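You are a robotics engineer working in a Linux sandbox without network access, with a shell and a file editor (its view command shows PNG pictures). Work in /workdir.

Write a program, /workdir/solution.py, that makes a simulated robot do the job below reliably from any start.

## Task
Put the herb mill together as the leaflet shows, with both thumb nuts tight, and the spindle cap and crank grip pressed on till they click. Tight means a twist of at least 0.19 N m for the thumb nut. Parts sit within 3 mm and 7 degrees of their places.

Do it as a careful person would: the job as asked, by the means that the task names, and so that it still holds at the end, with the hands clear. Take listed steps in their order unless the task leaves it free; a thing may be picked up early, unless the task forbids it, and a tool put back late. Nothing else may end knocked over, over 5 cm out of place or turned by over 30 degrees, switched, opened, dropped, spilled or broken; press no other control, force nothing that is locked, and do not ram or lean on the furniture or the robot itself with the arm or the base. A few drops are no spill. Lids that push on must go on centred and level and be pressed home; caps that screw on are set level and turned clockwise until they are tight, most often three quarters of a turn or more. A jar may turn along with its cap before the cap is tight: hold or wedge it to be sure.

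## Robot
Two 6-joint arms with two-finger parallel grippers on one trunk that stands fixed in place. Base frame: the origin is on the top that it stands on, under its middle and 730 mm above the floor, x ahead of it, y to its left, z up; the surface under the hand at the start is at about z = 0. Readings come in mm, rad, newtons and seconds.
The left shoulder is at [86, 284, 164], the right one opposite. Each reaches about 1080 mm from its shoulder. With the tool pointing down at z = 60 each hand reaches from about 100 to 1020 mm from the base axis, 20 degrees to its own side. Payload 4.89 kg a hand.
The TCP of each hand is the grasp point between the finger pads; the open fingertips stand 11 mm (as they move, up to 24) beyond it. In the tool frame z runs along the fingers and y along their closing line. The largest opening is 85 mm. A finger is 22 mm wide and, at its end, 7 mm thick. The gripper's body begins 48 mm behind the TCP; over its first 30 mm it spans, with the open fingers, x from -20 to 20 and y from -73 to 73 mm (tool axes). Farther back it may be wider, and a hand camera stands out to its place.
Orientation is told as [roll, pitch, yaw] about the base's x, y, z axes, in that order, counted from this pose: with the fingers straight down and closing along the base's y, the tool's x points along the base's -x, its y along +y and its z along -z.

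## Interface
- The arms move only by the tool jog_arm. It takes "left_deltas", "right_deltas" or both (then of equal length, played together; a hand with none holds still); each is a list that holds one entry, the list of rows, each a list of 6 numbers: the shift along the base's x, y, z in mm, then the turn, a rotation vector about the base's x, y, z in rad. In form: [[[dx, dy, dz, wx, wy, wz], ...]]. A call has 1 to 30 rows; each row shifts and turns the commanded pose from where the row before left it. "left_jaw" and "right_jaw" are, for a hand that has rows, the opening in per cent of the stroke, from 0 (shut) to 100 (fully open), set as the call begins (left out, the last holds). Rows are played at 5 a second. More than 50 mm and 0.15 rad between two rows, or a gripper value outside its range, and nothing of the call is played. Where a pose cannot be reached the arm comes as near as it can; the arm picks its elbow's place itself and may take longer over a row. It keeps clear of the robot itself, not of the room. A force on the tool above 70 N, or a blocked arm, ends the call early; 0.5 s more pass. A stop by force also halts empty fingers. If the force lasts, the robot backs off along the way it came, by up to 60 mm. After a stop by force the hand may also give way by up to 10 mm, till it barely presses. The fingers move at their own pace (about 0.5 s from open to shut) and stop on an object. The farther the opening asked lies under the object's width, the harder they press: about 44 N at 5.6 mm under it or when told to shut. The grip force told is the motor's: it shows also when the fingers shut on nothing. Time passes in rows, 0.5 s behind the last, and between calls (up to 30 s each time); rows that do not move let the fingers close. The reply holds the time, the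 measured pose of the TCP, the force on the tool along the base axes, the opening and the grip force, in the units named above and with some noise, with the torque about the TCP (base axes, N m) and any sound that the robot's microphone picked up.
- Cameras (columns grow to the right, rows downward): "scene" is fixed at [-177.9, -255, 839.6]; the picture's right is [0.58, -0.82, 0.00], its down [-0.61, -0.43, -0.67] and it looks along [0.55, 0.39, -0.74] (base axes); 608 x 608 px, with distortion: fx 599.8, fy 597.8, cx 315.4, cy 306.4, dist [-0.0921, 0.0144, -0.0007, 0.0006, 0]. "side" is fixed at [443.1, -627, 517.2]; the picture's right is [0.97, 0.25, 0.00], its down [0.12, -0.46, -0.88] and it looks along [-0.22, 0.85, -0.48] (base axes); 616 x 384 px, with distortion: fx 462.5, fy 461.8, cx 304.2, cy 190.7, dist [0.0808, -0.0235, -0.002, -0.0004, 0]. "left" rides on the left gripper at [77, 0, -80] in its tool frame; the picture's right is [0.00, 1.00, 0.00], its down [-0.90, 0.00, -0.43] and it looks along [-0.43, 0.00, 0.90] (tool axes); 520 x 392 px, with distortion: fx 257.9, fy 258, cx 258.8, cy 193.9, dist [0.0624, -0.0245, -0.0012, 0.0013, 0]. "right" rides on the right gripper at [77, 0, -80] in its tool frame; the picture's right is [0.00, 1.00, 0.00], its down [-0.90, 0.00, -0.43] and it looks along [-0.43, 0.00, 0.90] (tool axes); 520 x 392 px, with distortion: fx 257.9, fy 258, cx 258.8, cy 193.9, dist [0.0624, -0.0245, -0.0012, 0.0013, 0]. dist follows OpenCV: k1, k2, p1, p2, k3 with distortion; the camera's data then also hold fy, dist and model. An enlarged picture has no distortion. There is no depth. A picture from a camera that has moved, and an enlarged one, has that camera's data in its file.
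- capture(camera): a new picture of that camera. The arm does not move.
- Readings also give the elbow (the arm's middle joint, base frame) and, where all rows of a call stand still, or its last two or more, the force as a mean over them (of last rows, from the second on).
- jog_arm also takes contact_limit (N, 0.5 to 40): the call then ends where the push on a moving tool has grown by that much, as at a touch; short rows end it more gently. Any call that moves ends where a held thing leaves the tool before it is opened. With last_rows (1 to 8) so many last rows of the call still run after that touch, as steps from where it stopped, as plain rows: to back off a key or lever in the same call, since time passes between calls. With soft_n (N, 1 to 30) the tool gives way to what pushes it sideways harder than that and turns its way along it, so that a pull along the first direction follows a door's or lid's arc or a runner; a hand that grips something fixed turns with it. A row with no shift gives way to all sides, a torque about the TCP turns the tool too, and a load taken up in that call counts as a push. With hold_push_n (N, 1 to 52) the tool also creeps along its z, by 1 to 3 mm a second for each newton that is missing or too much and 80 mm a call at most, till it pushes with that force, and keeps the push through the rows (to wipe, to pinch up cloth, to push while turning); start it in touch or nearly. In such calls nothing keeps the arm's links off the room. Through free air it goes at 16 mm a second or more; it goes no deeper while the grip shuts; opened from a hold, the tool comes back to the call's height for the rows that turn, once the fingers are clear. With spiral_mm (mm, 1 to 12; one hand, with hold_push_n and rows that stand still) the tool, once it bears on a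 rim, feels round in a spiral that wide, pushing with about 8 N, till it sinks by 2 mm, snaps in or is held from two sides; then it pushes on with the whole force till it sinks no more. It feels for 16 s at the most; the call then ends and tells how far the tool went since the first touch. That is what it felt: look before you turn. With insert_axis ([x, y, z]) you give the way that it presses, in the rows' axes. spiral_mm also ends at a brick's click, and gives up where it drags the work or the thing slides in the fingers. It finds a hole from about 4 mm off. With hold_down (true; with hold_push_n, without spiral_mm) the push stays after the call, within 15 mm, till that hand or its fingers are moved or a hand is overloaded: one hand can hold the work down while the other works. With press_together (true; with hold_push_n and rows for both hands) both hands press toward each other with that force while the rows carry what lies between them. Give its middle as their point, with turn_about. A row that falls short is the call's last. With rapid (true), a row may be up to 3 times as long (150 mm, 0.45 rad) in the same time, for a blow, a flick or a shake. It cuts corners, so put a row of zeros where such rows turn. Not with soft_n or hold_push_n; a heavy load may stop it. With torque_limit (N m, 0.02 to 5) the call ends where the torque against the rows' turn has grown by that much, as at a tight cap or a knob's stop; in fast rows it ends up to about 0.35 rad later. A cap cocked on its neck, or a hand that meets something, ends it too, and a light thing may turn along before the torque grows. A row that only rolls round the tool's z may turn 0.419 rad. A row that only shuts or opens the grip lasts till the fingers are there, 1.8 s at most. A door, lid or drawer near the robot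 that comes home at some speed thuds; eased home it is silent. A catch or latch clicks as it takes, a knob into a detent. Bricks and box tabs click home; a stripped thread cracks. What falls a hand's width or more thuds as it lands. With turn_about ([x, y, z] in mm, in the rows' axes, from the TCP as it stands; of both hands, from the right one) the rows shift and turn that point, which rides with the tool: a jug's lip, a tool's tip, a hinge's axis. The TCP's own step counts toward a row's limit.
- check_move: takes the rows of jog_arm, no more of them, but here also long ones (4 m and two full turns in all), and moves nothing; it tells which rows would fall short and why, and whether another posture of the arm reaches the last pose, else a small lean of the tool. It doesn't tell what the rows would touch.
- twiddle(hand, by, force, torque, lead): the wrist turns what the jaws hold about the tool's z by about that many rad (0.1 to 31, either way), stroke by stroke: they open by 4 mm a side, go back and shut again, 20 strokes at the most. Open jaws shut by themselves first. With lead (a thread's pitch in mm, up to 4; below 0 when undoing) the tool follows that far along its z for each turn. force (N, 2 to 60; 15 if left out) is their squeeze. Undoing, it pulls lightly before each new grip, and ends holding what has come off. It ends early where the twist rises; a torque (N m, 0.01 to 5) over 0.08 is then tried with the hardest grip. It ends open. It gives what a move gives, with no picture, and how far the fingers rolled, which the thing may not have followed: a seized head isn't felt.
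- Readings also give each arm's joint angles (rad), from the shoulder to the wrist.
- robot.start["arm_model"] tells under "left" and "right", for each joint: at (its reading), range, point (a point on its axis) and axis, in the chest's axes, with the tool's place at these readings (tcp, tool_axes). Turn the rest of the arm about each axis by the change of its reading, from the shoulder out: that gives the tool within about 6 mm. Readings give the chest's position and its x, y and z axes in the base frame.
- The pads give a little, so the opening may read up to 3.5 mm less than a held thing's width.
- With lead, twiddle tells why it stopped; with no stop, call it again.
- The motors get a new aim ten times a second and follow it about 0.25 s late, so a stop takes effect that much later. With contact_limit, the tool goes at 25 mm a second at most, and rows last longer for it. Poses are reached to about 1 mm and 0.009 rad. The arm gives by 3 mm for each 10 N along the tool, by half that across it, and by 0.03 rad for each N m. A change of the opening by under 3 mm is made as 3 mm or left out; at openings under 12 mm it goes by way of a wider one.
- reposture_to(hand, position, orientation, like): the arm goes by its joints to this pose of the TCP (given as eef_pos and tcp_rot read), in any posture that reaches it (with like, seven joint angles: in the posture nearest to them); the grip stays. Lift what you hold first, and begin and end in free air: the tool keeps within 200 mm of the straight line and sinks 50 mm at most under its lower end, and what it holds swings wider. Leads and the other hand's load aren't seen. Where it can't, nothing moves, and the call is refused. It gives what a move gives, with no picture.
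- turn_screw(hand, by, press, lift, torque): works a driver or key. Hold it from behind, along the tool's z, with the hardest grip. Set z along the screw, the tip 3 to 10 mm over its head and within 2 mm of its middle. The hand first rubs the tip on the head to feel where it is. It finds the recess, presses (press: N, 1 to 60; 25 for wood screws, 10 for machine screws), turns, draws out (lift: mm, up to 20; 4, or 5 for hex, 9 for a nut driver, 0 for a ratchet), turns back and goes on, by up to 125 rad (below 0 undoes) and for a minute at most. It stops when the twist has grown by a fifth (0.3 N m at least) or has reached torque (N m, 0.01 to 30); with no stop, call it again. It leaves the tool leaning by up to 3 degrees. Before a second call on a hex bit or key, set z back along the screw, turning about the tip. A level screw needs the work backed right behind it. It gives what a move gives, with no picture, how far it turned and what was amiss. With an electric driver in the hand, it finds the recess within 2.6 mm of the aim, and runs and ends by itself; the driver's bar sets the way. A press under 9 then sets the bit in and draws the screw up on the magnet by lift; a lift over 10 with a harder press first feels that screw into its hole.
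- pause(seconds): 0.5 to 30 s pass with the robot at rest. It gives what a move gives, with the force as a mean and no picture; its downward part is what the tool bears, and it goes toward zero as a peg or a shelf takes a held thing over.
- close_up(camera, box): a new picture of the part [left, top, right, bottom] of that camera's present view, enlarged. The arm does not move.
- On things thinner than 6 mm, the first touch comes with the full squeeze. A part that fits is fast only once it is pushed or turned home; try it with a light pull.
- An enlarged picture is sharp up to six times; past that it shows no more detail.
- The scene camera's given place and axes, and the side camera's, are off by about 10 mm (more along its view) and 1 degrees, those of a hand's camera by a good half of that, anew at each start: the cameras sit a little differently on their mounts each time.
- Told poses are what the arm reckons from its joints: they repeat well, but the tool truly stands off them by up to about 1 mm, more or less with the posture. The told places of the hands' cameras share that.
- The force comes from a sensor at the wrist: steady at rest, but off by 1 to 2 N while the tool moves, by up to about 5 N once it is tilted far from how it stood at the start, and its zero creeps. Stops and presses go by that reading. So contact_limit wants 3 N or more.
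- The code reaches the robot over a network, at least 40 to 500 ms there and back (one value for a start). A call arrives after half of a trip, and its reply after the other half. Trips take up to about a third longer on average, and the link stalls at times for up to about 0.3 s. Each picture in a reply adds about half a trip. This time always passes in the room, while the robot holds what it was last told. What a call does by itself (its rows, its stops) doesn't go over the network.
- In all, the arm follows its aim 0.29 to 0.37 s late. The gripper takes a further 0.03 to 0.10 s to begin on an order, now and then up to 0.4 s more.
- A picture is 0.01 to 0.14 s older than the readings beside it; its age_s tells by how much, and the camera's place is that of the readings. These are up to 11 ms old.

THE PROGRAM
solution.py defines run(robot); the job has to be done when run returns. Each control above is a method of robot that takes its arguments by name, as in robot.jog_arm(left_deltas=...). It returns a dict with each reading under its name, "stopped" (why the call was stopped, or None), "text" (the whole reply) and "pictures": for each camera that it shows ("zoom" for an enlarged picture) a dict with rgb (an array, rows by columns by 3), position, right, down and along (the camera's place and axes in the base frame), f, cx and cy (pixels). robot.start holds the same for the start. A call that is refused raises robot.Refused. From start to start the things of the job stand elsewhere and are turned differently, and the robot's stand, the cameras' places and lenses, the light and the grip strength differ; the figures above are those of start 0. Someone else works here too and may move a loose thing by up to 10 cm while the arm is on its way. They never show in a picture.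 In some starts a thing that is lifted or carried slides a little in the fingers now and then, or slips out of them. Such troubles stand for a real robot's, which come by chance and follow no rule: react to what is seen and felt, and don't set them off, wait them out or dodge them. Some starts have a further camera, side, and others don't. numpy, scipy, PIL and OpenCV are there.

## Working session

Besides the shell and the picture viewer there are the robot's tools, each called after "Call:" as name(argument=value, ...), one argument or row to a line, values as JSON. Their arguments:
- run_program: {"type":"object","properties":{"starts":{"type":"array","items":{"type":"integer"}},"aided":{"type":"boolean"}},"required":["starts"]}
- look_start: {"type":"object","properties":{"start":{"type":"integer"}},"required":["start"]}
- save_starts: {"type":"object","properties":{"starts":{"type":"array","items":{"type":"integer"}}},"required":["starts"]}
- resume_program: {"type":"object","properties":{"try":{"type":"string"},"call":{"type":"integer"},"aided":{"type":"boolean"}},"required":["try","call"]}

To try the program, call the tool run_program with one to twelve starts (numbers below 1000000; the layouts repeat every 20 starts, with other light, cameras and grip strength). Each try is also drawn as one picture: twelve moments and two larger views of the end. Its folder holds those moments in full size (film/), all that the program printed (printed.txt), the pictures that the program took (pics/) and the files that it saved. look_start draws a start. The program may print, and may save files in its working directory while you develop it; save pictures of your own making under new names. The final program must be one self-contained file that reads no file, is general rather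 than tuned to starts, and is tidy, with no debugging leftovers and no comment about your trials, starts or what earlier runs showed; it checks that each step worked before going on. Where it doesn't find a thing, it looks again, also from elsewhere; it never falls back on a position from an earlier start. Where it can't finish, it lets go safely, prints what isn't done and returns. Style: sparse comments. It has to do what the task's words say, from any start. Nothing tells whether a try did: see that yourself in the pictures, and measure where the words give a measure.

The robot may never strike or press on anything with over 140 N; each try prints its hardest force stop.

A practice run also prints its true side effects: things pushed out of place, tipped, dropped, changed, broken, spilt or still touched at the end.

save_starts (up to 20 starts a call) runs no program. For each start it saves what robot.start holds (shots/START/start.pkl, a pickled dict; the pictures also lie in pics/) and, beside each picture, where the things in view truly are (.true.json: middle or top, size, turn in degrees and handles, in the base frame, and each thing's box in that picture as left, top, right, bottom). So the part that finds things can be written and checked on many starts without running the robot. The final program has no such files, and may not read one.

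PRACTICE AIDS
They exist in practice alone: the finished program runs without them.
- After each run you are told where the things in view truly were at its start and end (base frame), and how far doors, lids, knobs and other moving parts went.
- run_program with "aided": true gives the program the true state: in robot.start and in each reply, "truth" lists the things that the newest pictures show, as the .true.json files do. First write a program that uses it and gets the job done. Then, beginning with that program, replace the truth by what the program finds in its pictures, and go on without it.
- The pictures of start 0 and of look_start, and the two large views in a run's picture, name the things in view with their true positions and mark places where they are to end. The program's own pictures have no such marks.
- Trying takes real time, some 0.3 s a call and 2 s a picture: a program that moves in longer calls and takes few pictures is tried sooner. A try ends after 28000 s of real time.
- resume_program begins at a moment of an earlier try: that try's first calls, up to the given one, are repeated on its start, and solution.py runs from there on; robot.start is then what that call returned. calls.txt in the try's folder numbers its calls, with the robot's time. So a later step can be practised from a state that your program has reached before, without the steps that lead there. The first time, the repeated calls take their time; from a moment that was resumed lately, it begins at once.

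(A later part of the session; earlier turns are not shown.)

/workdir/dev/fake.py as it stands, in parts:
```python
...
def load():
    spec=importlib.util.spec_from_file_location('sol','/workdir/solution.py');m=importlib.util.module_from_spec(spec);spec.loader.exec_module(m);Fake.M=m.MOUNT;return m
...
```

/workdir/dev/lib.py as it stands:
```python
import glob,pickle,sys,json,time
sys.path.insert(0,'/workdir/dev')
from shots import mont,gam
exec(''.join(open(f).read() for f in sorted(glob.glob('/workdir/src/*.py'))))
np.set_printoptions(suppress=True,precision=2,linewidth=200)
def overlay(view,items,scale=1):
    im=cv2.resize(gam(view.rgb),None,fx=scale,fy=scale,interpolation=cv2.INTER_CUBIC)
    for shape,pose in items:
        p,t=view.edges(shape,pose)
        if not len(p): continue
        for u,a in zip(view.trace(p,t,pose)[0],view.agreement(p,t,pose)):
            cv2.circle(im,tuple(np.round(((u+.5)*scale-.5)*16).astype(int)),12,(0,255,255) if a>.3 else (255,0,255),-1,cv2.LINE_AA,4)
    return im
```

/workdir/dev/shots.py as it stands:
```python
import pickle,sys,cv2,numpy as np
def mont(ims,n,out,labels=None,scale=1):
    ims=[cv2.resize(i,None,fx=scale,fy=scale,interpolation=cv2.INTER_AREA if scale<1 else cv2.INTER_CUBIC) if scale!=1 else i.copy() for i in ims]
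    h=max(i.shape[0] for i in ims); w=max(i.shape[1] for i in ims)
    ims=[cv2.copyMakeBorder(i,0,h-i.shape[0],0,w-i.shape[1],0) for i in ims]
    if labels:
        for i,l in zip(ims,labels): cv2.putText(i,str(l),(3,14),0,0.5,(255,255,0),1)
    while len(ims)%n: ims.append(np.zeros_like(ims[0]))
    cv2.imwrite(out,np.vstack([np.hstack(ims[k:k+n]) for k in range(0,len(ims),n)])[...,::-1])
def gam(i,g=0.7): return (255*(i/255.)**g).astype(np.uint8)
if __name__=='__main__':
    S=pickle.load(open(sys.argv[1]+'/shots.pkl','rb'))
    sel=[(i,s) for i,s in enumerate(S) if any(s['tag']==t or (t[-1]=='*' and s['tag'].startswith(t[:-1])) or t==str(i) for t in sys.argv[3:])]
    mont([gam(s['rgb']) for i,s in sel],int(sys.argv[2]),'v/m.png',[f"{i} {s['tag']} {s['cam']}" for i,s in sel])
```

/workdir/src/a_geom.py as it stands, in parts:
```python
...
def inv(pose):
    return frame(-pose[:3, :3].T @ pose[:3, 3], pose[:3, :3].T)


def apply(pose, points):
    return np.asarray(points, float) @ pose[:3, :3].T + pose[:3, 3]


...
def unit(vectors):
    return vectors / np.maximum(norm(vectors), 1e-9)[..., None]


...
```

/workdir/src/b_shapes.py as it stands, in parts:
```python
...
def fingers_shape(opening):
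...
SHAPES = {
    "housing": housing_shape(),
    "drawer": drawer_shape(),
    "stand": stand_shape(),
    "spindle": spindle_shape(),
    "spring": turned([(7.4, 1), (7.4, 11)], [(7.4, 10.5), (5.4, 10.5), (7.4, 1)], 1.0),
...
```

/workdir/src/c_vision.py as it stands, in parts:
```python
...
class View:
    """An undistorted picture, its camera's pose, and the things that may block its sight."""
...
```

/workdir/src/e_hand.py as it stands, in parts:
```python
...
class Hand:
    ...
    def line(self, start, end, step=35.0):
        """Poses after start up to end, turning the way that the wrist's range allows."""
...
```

```bash
cd /workdir; head -c 11000 runs/005_start16/printed.txt | cut -c1-260 | head -75; python3 dev/shots.py runs/005_start16 4 'side*'; python3 - <<'E'
import cv2
a=cv2.imread('/workdir/v/m.png');print(a.shape)
E
```

```text
0.8930101893462747 [-1.27  1.74  1.54  0.49  0.34  0.57] [ 0.17  1.01 -0.43] 0.92938003527258 [-3.51 -2.47  7.36 -0.17  0.24 -0.02] [0.58 0.05 0.07]
 #6 t14.0 p[ 379.9 -199.4  329.8] r[ 55.62 -56.02  76.55] F[ 0.7  0.  -2.6] M[0.36 0.09 0.11] w85.2 g0.1
eye [ 382.8  -291.67  279.77]
CHECKPOINT a 6
  see cap [-0.28 -0.6   0.7   0.    0.    0.  ] q 0.67 at [ 167.34 -132.94    0.7 ] -70.0
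  at grasp #17 t39.4 p[ 166.8 -132.8   27.6] r[  0.07   0.1  -69.9 ] F[0.  0.1 0.2] M[-0.02 -0.01  0.02] w36.0 g0.1
  shut #18 t40.9 p[ 166.7 -132.8   27.5] r[  0.07   0.1  -69.9 ] F[-0.2  0.   0.1] M[-0.01 -0.02  0.02] w19.6 g45.1
  lifted #19 t42.9 p[ 166.6 -132.7   72.4] r[  0.07   0.1  -69.9 ] F[ 0.1 -0.2 -0.4] M[-0.02  0.02  0.  ] w19.6 g45.1
  in hand cap [ 0.03  0.15  0.13  0.69 -0.17  0.  ] q 0.56
   [33 jog_arm] stopped in row 4 (left hand): the force on the tool changed by as much as was asked; the commanded pose now lies on the row's line, as far along as the tool got
down #33 t78.9 p[ 166.3 -133.5   27.6] r[  0.22  -0.01 -70.07] F[ 0.  -0.2  0.5] M[0.01 0.   0.01] w19.6 g44.7
  open #34 t80.4 p[ 166.3 -133.4   27.5] r[  0.22  -0.01 -70.07] F[ 0.  -0.1  0.4] M[0.01 0.02 0.01] w30.4 g0.2
  see grip [-0.64 -0.74 -0.48  0.    0.    0.  ] q 0.64 at [ 394.36 -117.74   -0.48] 0.0
  at grasp #42 t93.6 p[ 394.5 -117.7   34.9] r[-0.11  0.11  0.17] F[ 0.  -0.2  0. ] M[ 0.   -0.01  0.02] w42.0 g0.1
  shut #43 t95.2 p[ 394.5 -117.7   34.9] r[-0.11  0.11  0.17] F[ 0.  -0.2  0. ] M[ 0.01 -0.01  0.01] w25.6 g44.6
  lifted #44 t97.0 p[ 394.5 -117.7   80.3] r[-0.11  0.11  0.17] F[-0.1  0.2 -0.9] M[-0.05 -0.02 -0.02] w25.6 g44.5
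  in hand grip [ 0.33  0.12 -0.42  0.16  0.21 -0.  ] q 0.49
down #58 t132.9 p[ 394.3 -118.7   33.3] r[-0.29 -0.11 -0.11] F[-0.2  0.1  0.1] M[-0.02 -0.01  0.01] w25.6 g45.1
  open #59 t134.4 p[ 394.2 -118.7   33.4] r[-0.29 -0.12  0.4 ] F[ 0.2 -0.2  0.2] M[0.01 0.04 0.  ] w36.0 g0.1
  see nut [-0.03 -0.11  0.59  0.    0.    0.  ] q 0.58 at [152.88 -22.01   0.59] -70.0
  at grasp #69 t150.6 p[153.  -22.   35.5] r[ -0.36  -0.2  -69.9 ] F[0.1 0.1 0.2] M[-0.03  0.02  0.03] w41.2 g0.0
  shut #70 t152.1 p[152.9 -22.   35.5] r[ -0.36  -0.2  -69.9 ] F[-0.2 -0.3  0.4] M[0.01 0.01 0.03] w24.8 g45.0
   [71 jog_arm] stopped in row 5 (left hand): the held thing left the tool; the commanded pose is now the measured one
  lifted #71 t154.3 p[153.1 -21.7  81.1] r[ -0.36  -0.2  -69.9 ] F[ 0.1  0.1 -0.8] M[-0.01  0.03 -0.02] w0.0 g24.6
  in hand nut [-1.98  0.25 -0.06  0.39 -0.09  0.  ] q 0.09
   [85 jog_arm] stopped in row 3 (left hand): the force on the tool changed by as much as was asked; the commanded pose now lies on the row's line, as far along as the tool got
down #85 t189.0 p[153.1 -23.   46. ] r[ -0.17  -0.03 -69.9 ] F[ 0.1 -0.4  2. ] M[0.   0.02 0.  ] w0.0 g25.7
  open #86 t190.5 p[153.1 -22.9  45.9] r[ -0.22   0.   -69.9 ] F[ 0.  -0.3  0.5] M[0.03 0.   0.01] w34.8 g0.1
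  see cone [ 0.17 -0.44  0.26  0.    0.    0.  ] q 0.6 at [376.17 380.56   0.26] 0.0
  at grasp #93 t205.3 p[376.  380.3  26. ] r[-0.17 -0.    0.11] F[0.2 0.3 0.8] M[-0.08  0.04  0.01] w47.2 g0.1
  shut #94 t206.9 p[376.1 380.3  26.1] r[-0.17 -0.11  0.11] F[0.1 0.3 0.7] M[-0.07  0.05  0.  ] w31.2 g44.8
   [95 jog_arm] stopped in row 4 (left hand): the held thing left the tool; the commanded pose is now the measured one
  lifted #95 t208.5 p[375.7 380.2  70.6] r[-0.17 -0.11  0.11] F[ 0.2 -0.1 -0.3] M[-0.01  0.06 -0.03] w0.0 g36.2
  in hand cone [-0.87 -0.47 -0.01  0.01  0.04 -0.  ] q 0.13
   [105 jog_arm] stopped in row 2 (left hand): the force on the tool passed its limit at 70 N (the readings are from after the stop); the commanded pose is now the measured one
   [106 jog_arm] stopped in row 2 (left hand): the force on the tool changed by as much as was asked; the commanded pose now lies on the row's line, as far along as the tool got
down #106 t229.3 p[375.9 380.4  44.3] r[-0.23  0.23  0.17] F[-0.1 -0.1  0.6] M[-0.03 -0.05 -0.02] w6.0 g0.0
  open #107 t230.9 p[375.8 380.4  44.3] r[-0.23  0.23  0.17] F[-0.1 -0.1 -0.2] M[-0.01  0.01 -0.02] w42.0 g0.1
  see spring [ 2.82 -0.26 -0.02  0.    0.    0.  ] q 0.68 at [178.72  42.26  -0.02] -70.0
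  at grasp #118 t249.2 p[178.9  42.6  26.6] r[  0.1   -0.07 -69.9 ] F[ 0.  -0.2  0.3] M[-0.02  0.01  0.02] w31.2 g0.3
  shut #119 t250.7 p[178.9  42.6  26.5] r[  0.1   -0.07 -69.9 ] F[-0.1 -0.2  0.2] M[-0.01  0.01  0.02] w14.8 g44.8
  lifted #120 t252.4 p[179.1  42.6  71.9] r[  0.1   -0.07 -69.9 ] F[ 0.3 -0.4 -0.4] M[ 0.02  0.07 -0.02] w14.8 g44.2
  in hand spring [-1.21 -0.18 -0.18  0.03 -0.02  0.  ] q 0.68
   [131 jog_arm] stopped in row 4 (left hand): the force on the tool changed by as much as was asked; the commanded pose now lies on the row's line, as far along as the tool got
down #131 t271.4 p[178.5  42.6  26.5] r[  0.1   -0.07 -70.02] F[ 0.3 -0.1  1.2] M[-0.06  0.02  0.01] w14.8 g44.6
  open #132 t272.9 p[178.4  42.6  26.5] r[  0.1   -0.07 -70.02] F[ 0.3 -0.2  0.9] M[-0.01  0.06  0.01] w24.4 g0.1
  see hopper [-0.1   5.39  0.04  0.    0.   -1.39] q 0.04 at [380.66  15.13   0.04] -20.4
  at grasp #142 t289.1 p[380.8  15.2  44.4] r[  0.     0.   -20.23] F[-0.2 -0.4  0.4] M[0.02 0.   0.  ] w76.3 g0.1
  shut #143 t290.9 p[380.8  15.2  44.4] r[  0.     0.   -20.23] F[-0.3 -0.3  0.5] M[ 0.   -0.02 -0.01] w0.0 g36.0
  lifted #144 t293.0 p[380.5  15.3  88.8] r[  0.     0.   -20.23] F[ 0.3  0.1 -0.4] M[-0.04  0.05  0.  ] w0.0 g36.0
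  in hand hopper [ 0.46  0.5   0.08 -0.49  0.52  0.58] q 0.02
down #158 t325.6 p[380.9  14.8  42. ] r[ -0.02  -0.11 -20.28] F[-0.1  0.   0.4] M[-0.04  0.02 -0.01] w0.0 g35.9
  open #159 t327.4 p[380.9  14.8  42.1] r[ -0.02  -0.11 -20.28] F[-0.1  0.1  0.6] M[-0.06  0.01  0.  ] w70.0 g0.1
  see ring [-0.14 -0.6   0.27  0.    0.    0.  ] q 0.93 at [303.86 378.4    0.27] 0.0
  at grasp #167 t341.9 p[304.1 378.2  37.7] r[-0.11 -0.11 -0.11] F[-0.1  0.1  0.5] M[-0.03  0.    0.  ] w66.0 g0.0
  shut #168 t344.1 p[304.1 378.2  37.7] r[-0.   -0.11 -0.11] F[-0.1  0.3  0.7] M[-0.07  0.   -0.01] w49.2 g45.1
  lifted #169 t345.9 p[303.7 378.3  82.1] r[-0.   -0.11 -0.11] F[-0.1 -0.3 -2.2] M[ 0.03 -0.01 -0.03] w49.2 g43.9
  in hand ring [ 0.44  0.11  0.16  0.07 -0.11 -0.  ] q 0.84
   [180 jog_arm] stopped in row 3 (left hand): the force on the tool changed by as much as was asked; the commanded pose now lies on the row's line, as far along as the tool got
down #180 t366.6 p[303.7 378.7  41.5] r[0.   0.   0.11] F[ 0.  -0.1 -0.7] M[-0.02 -0.01  0.01] w49.2 g44.0
  open #181 t368.2 p[303.7 378.7  41.3] r[0.   0.   0.11] F[-0.2 -0.1  0.8] M[-0.03 -0.04  0.  ] w60.4 g0.0
  see stand [-0.5  -0.55  0.36  0.    0.   -0.54] q 0.81 at [409.35 289.36   0.36] -77.5
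  at grasp #190 t384.9 p[409.2 289.6  96.3] r[  0.1   -0.08 -77.29] F[-0.5  0.   0.2] M[-0.02 -0.05  0.  ] w24.4 g0.0
  shut #191 t386.7 p[409.2 289.6  96.4] r[  0.1   -0.08 -77.29] F[-0.3 -0.3  0.7] M[ 0.02 -0.03  0.02] w7.9 g44.9
  lifted #192 t388.4 p[409.1 289.7 141.4] r[  0.1   -0.08 -77.29] F[-0.1  0.  -0.6] M[-0.04 -0.01 -0.01] w7.9 g44.9
  in hand spindle [ 0.26  0.33 -0.16  0.06  0.38 -0.  ] q 0.87
   [203 jog_arm] stopped in row 4 (left hand): the force on the tool changed by as much as was asked; the commanded pose now lies on the row's line, as far along as the tool got
down #203 t407.6 p[409.4 289.7  96.4] r[ -0.1    0.08 -77.58] F[-0.4 -0.3  1. ] M[ 0.02 -0.06 -0.01] w7.6 g44.6
  open #204 t409.2 p[409.4 289.7  96.3] r[ -0.1    0.08 -77.58] F[-0.5  0.   0.5] M[-0.02 -0.07  0.  ] w17.6 g0.0
(1568, 2080, 3)
```

View /workdir/v/m.png

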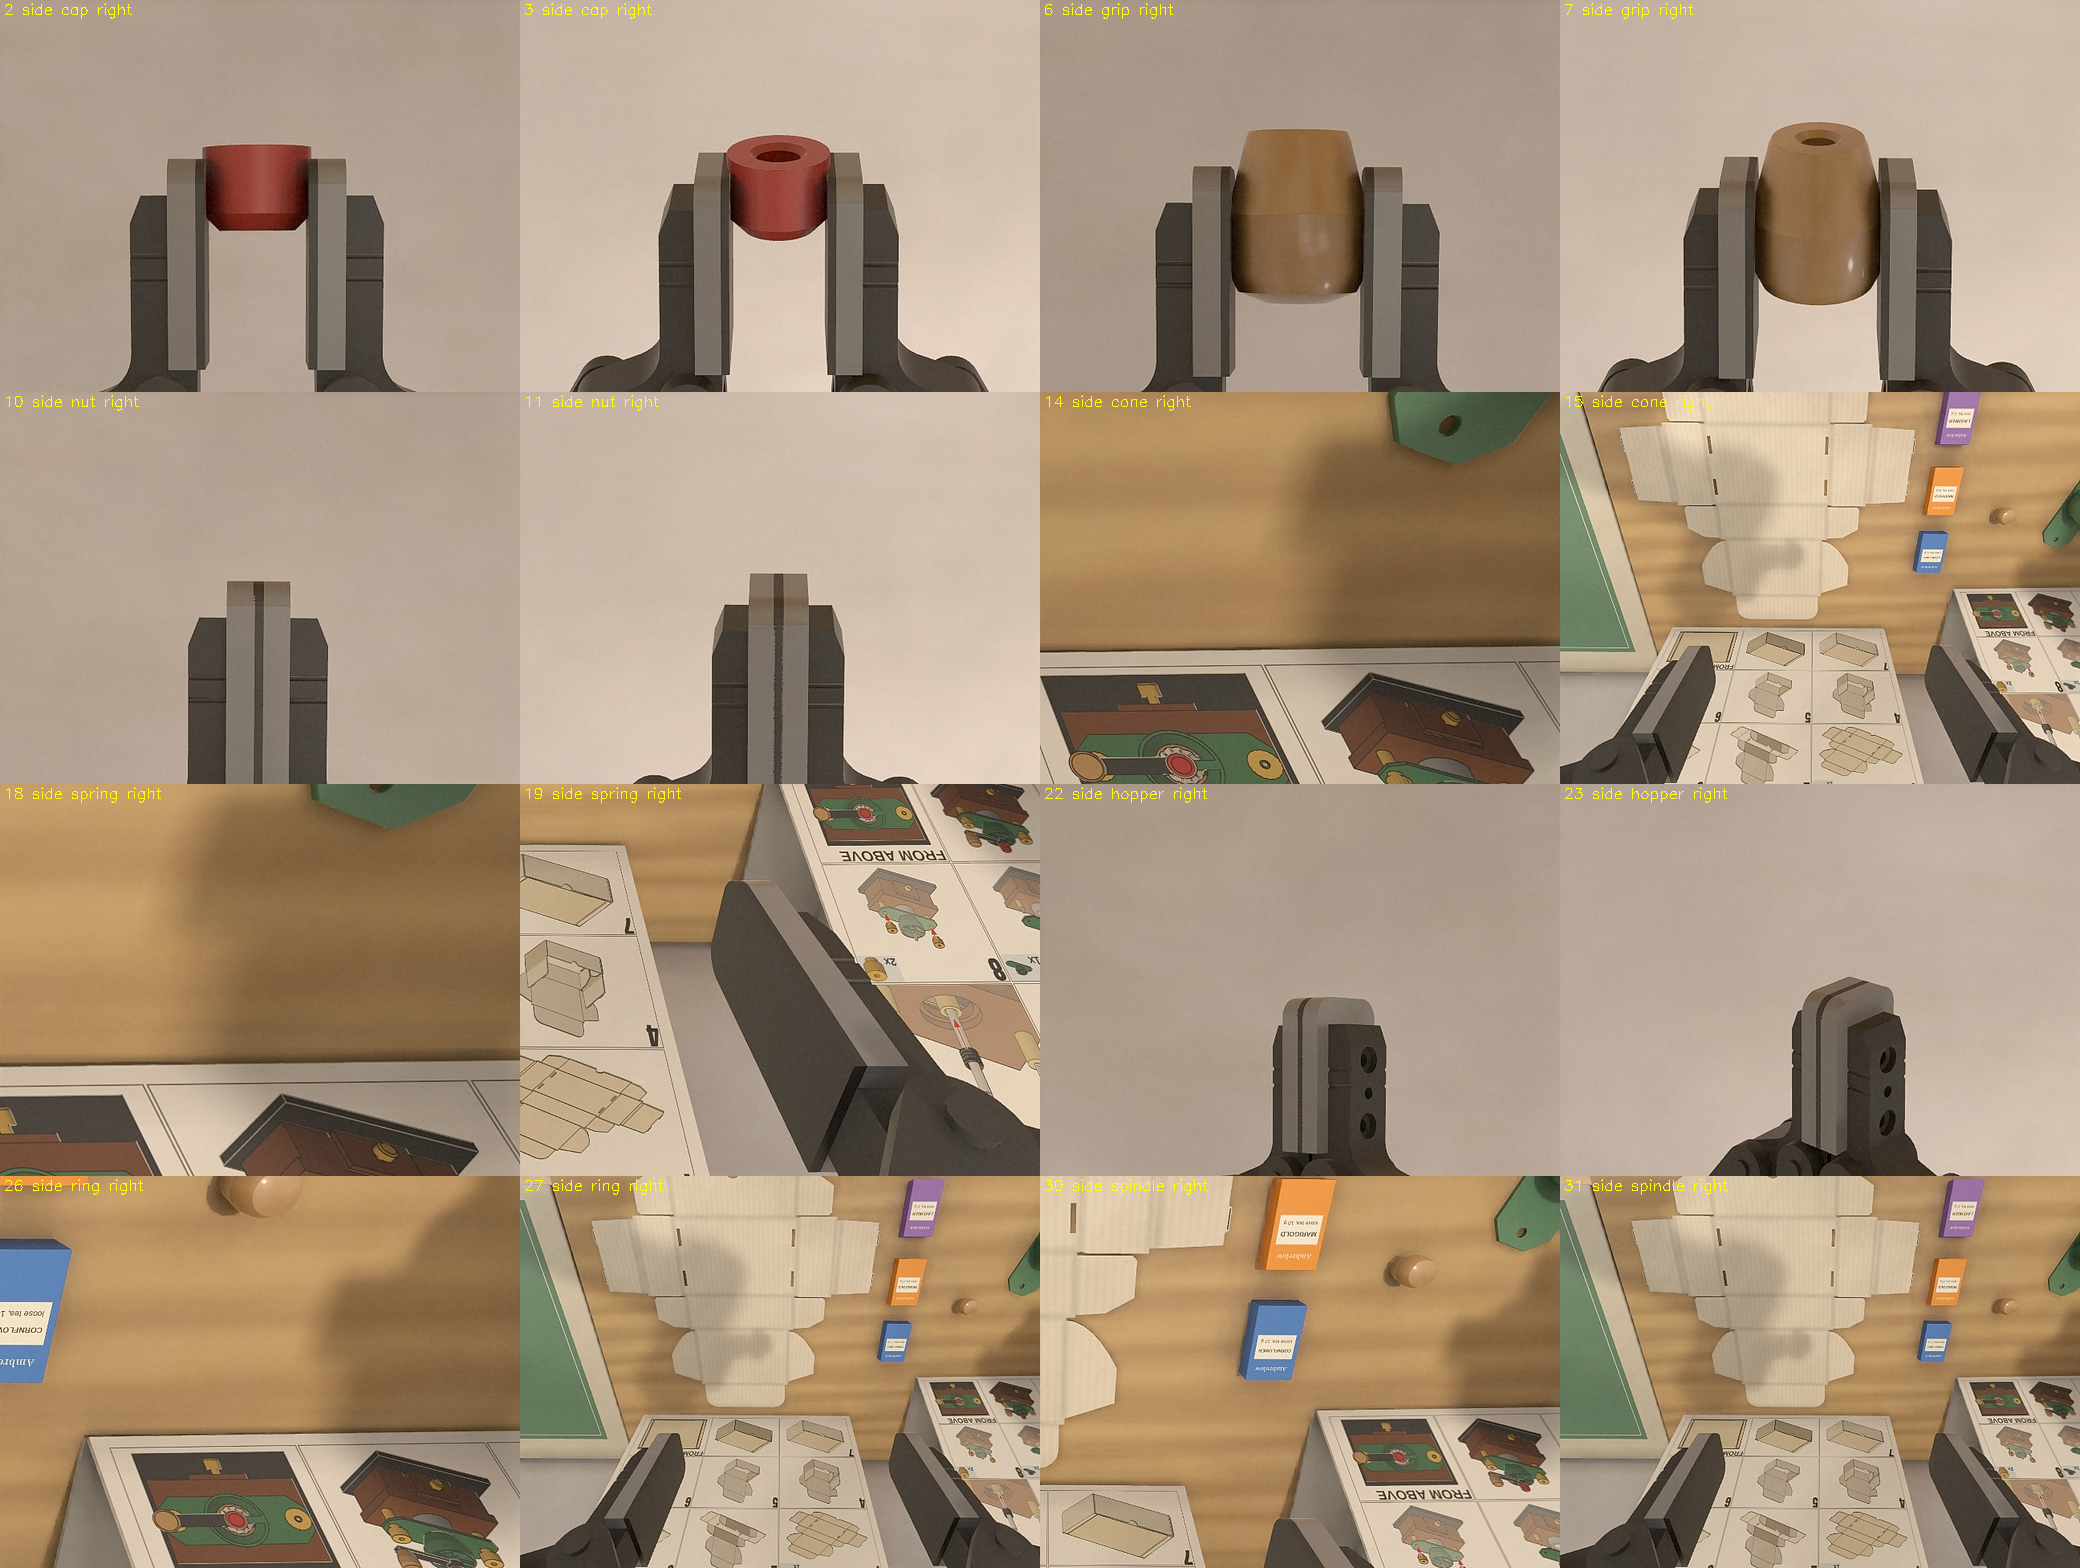

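```bash
cd /workdir; cat > dev/ov.py <<'E'
"""python3 dev/ov.py RUN ncols scale tags... : pictures with the fitted outlines"""
from lib import *
def views(run): return pickle.load(open(run+'/shots.pkl','rb'))
def mkview(s,block=True): 
    v=View(s,s['pose'],[(s['tool'],fingers_shape(s['opening']))] if block else []); v.tool=s['tool']; return v
if __name__=='__main__':
    S=views(sys.argv[1]); sc=float(sys.argv[3])
    sel=[(i,s) for i,s in enumerate(S) if any(s['tag']==t or (t[-1]=='*' and s['tag'].startswith(t[:-1])) or t==str(i) for t in sys.argv[4:])]
    mont([overlay(mkview(s),[(SHAPES[k],p) for k,p in s['items'] if k in SHAPES]) for i,s in sel],int(sys.argv[2]),'v/m.png',[f"{i} {s['tag']} #{s['n']}" for i,s in sel],sc)
E
python3 dev/ov.py runs/005_start16 4 0.8 cap 'held cap' grip 'held grip' nut cone spring 'held spring' ring 'held ring' stand 'held spindle'
python3 - <<'E'
import sys;sys.path.insert(0,'/workdir/dev')
from ov import *
S=views('/workdir/runs/005_start16');ims=[]
for i in (2,3,6,7):
    s=S[i];v=mkview(s);k,p=s['items'][0];d=apply(inv(s['pose']),p[:3,3]);print(i,'px/mm',s['f']/d[2],'view elev',np.degrees(np.arcsin(unit(p[:3,3]-s['pose'][:3,3])[2])))
    im=cv2.resize(gam(s['rgb'])[100:320,170:350],None,fx=3,fy=3,interpolation=cv2.INTER_CUBIC)
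    for a in range(0,660,60): cv2.line(im,(0,a),(6,a),(0,0,255));cv2.line(im,(a,0),(a,6),(0,0,255))
    ims.append(im)
mont(ims,4,'/workdir/v/m2.png')
E
```

```text
2 px/mm 5.477567869134727 view elev -3.6093481262544116
3 px/mm 5.178249715190029 view elev 19.51046715783309
6 px/mm 5.471597999710279 view elev -5.197887583148177
7 px/mm 5.1816241979602315 view elev 17.8477894533549
```

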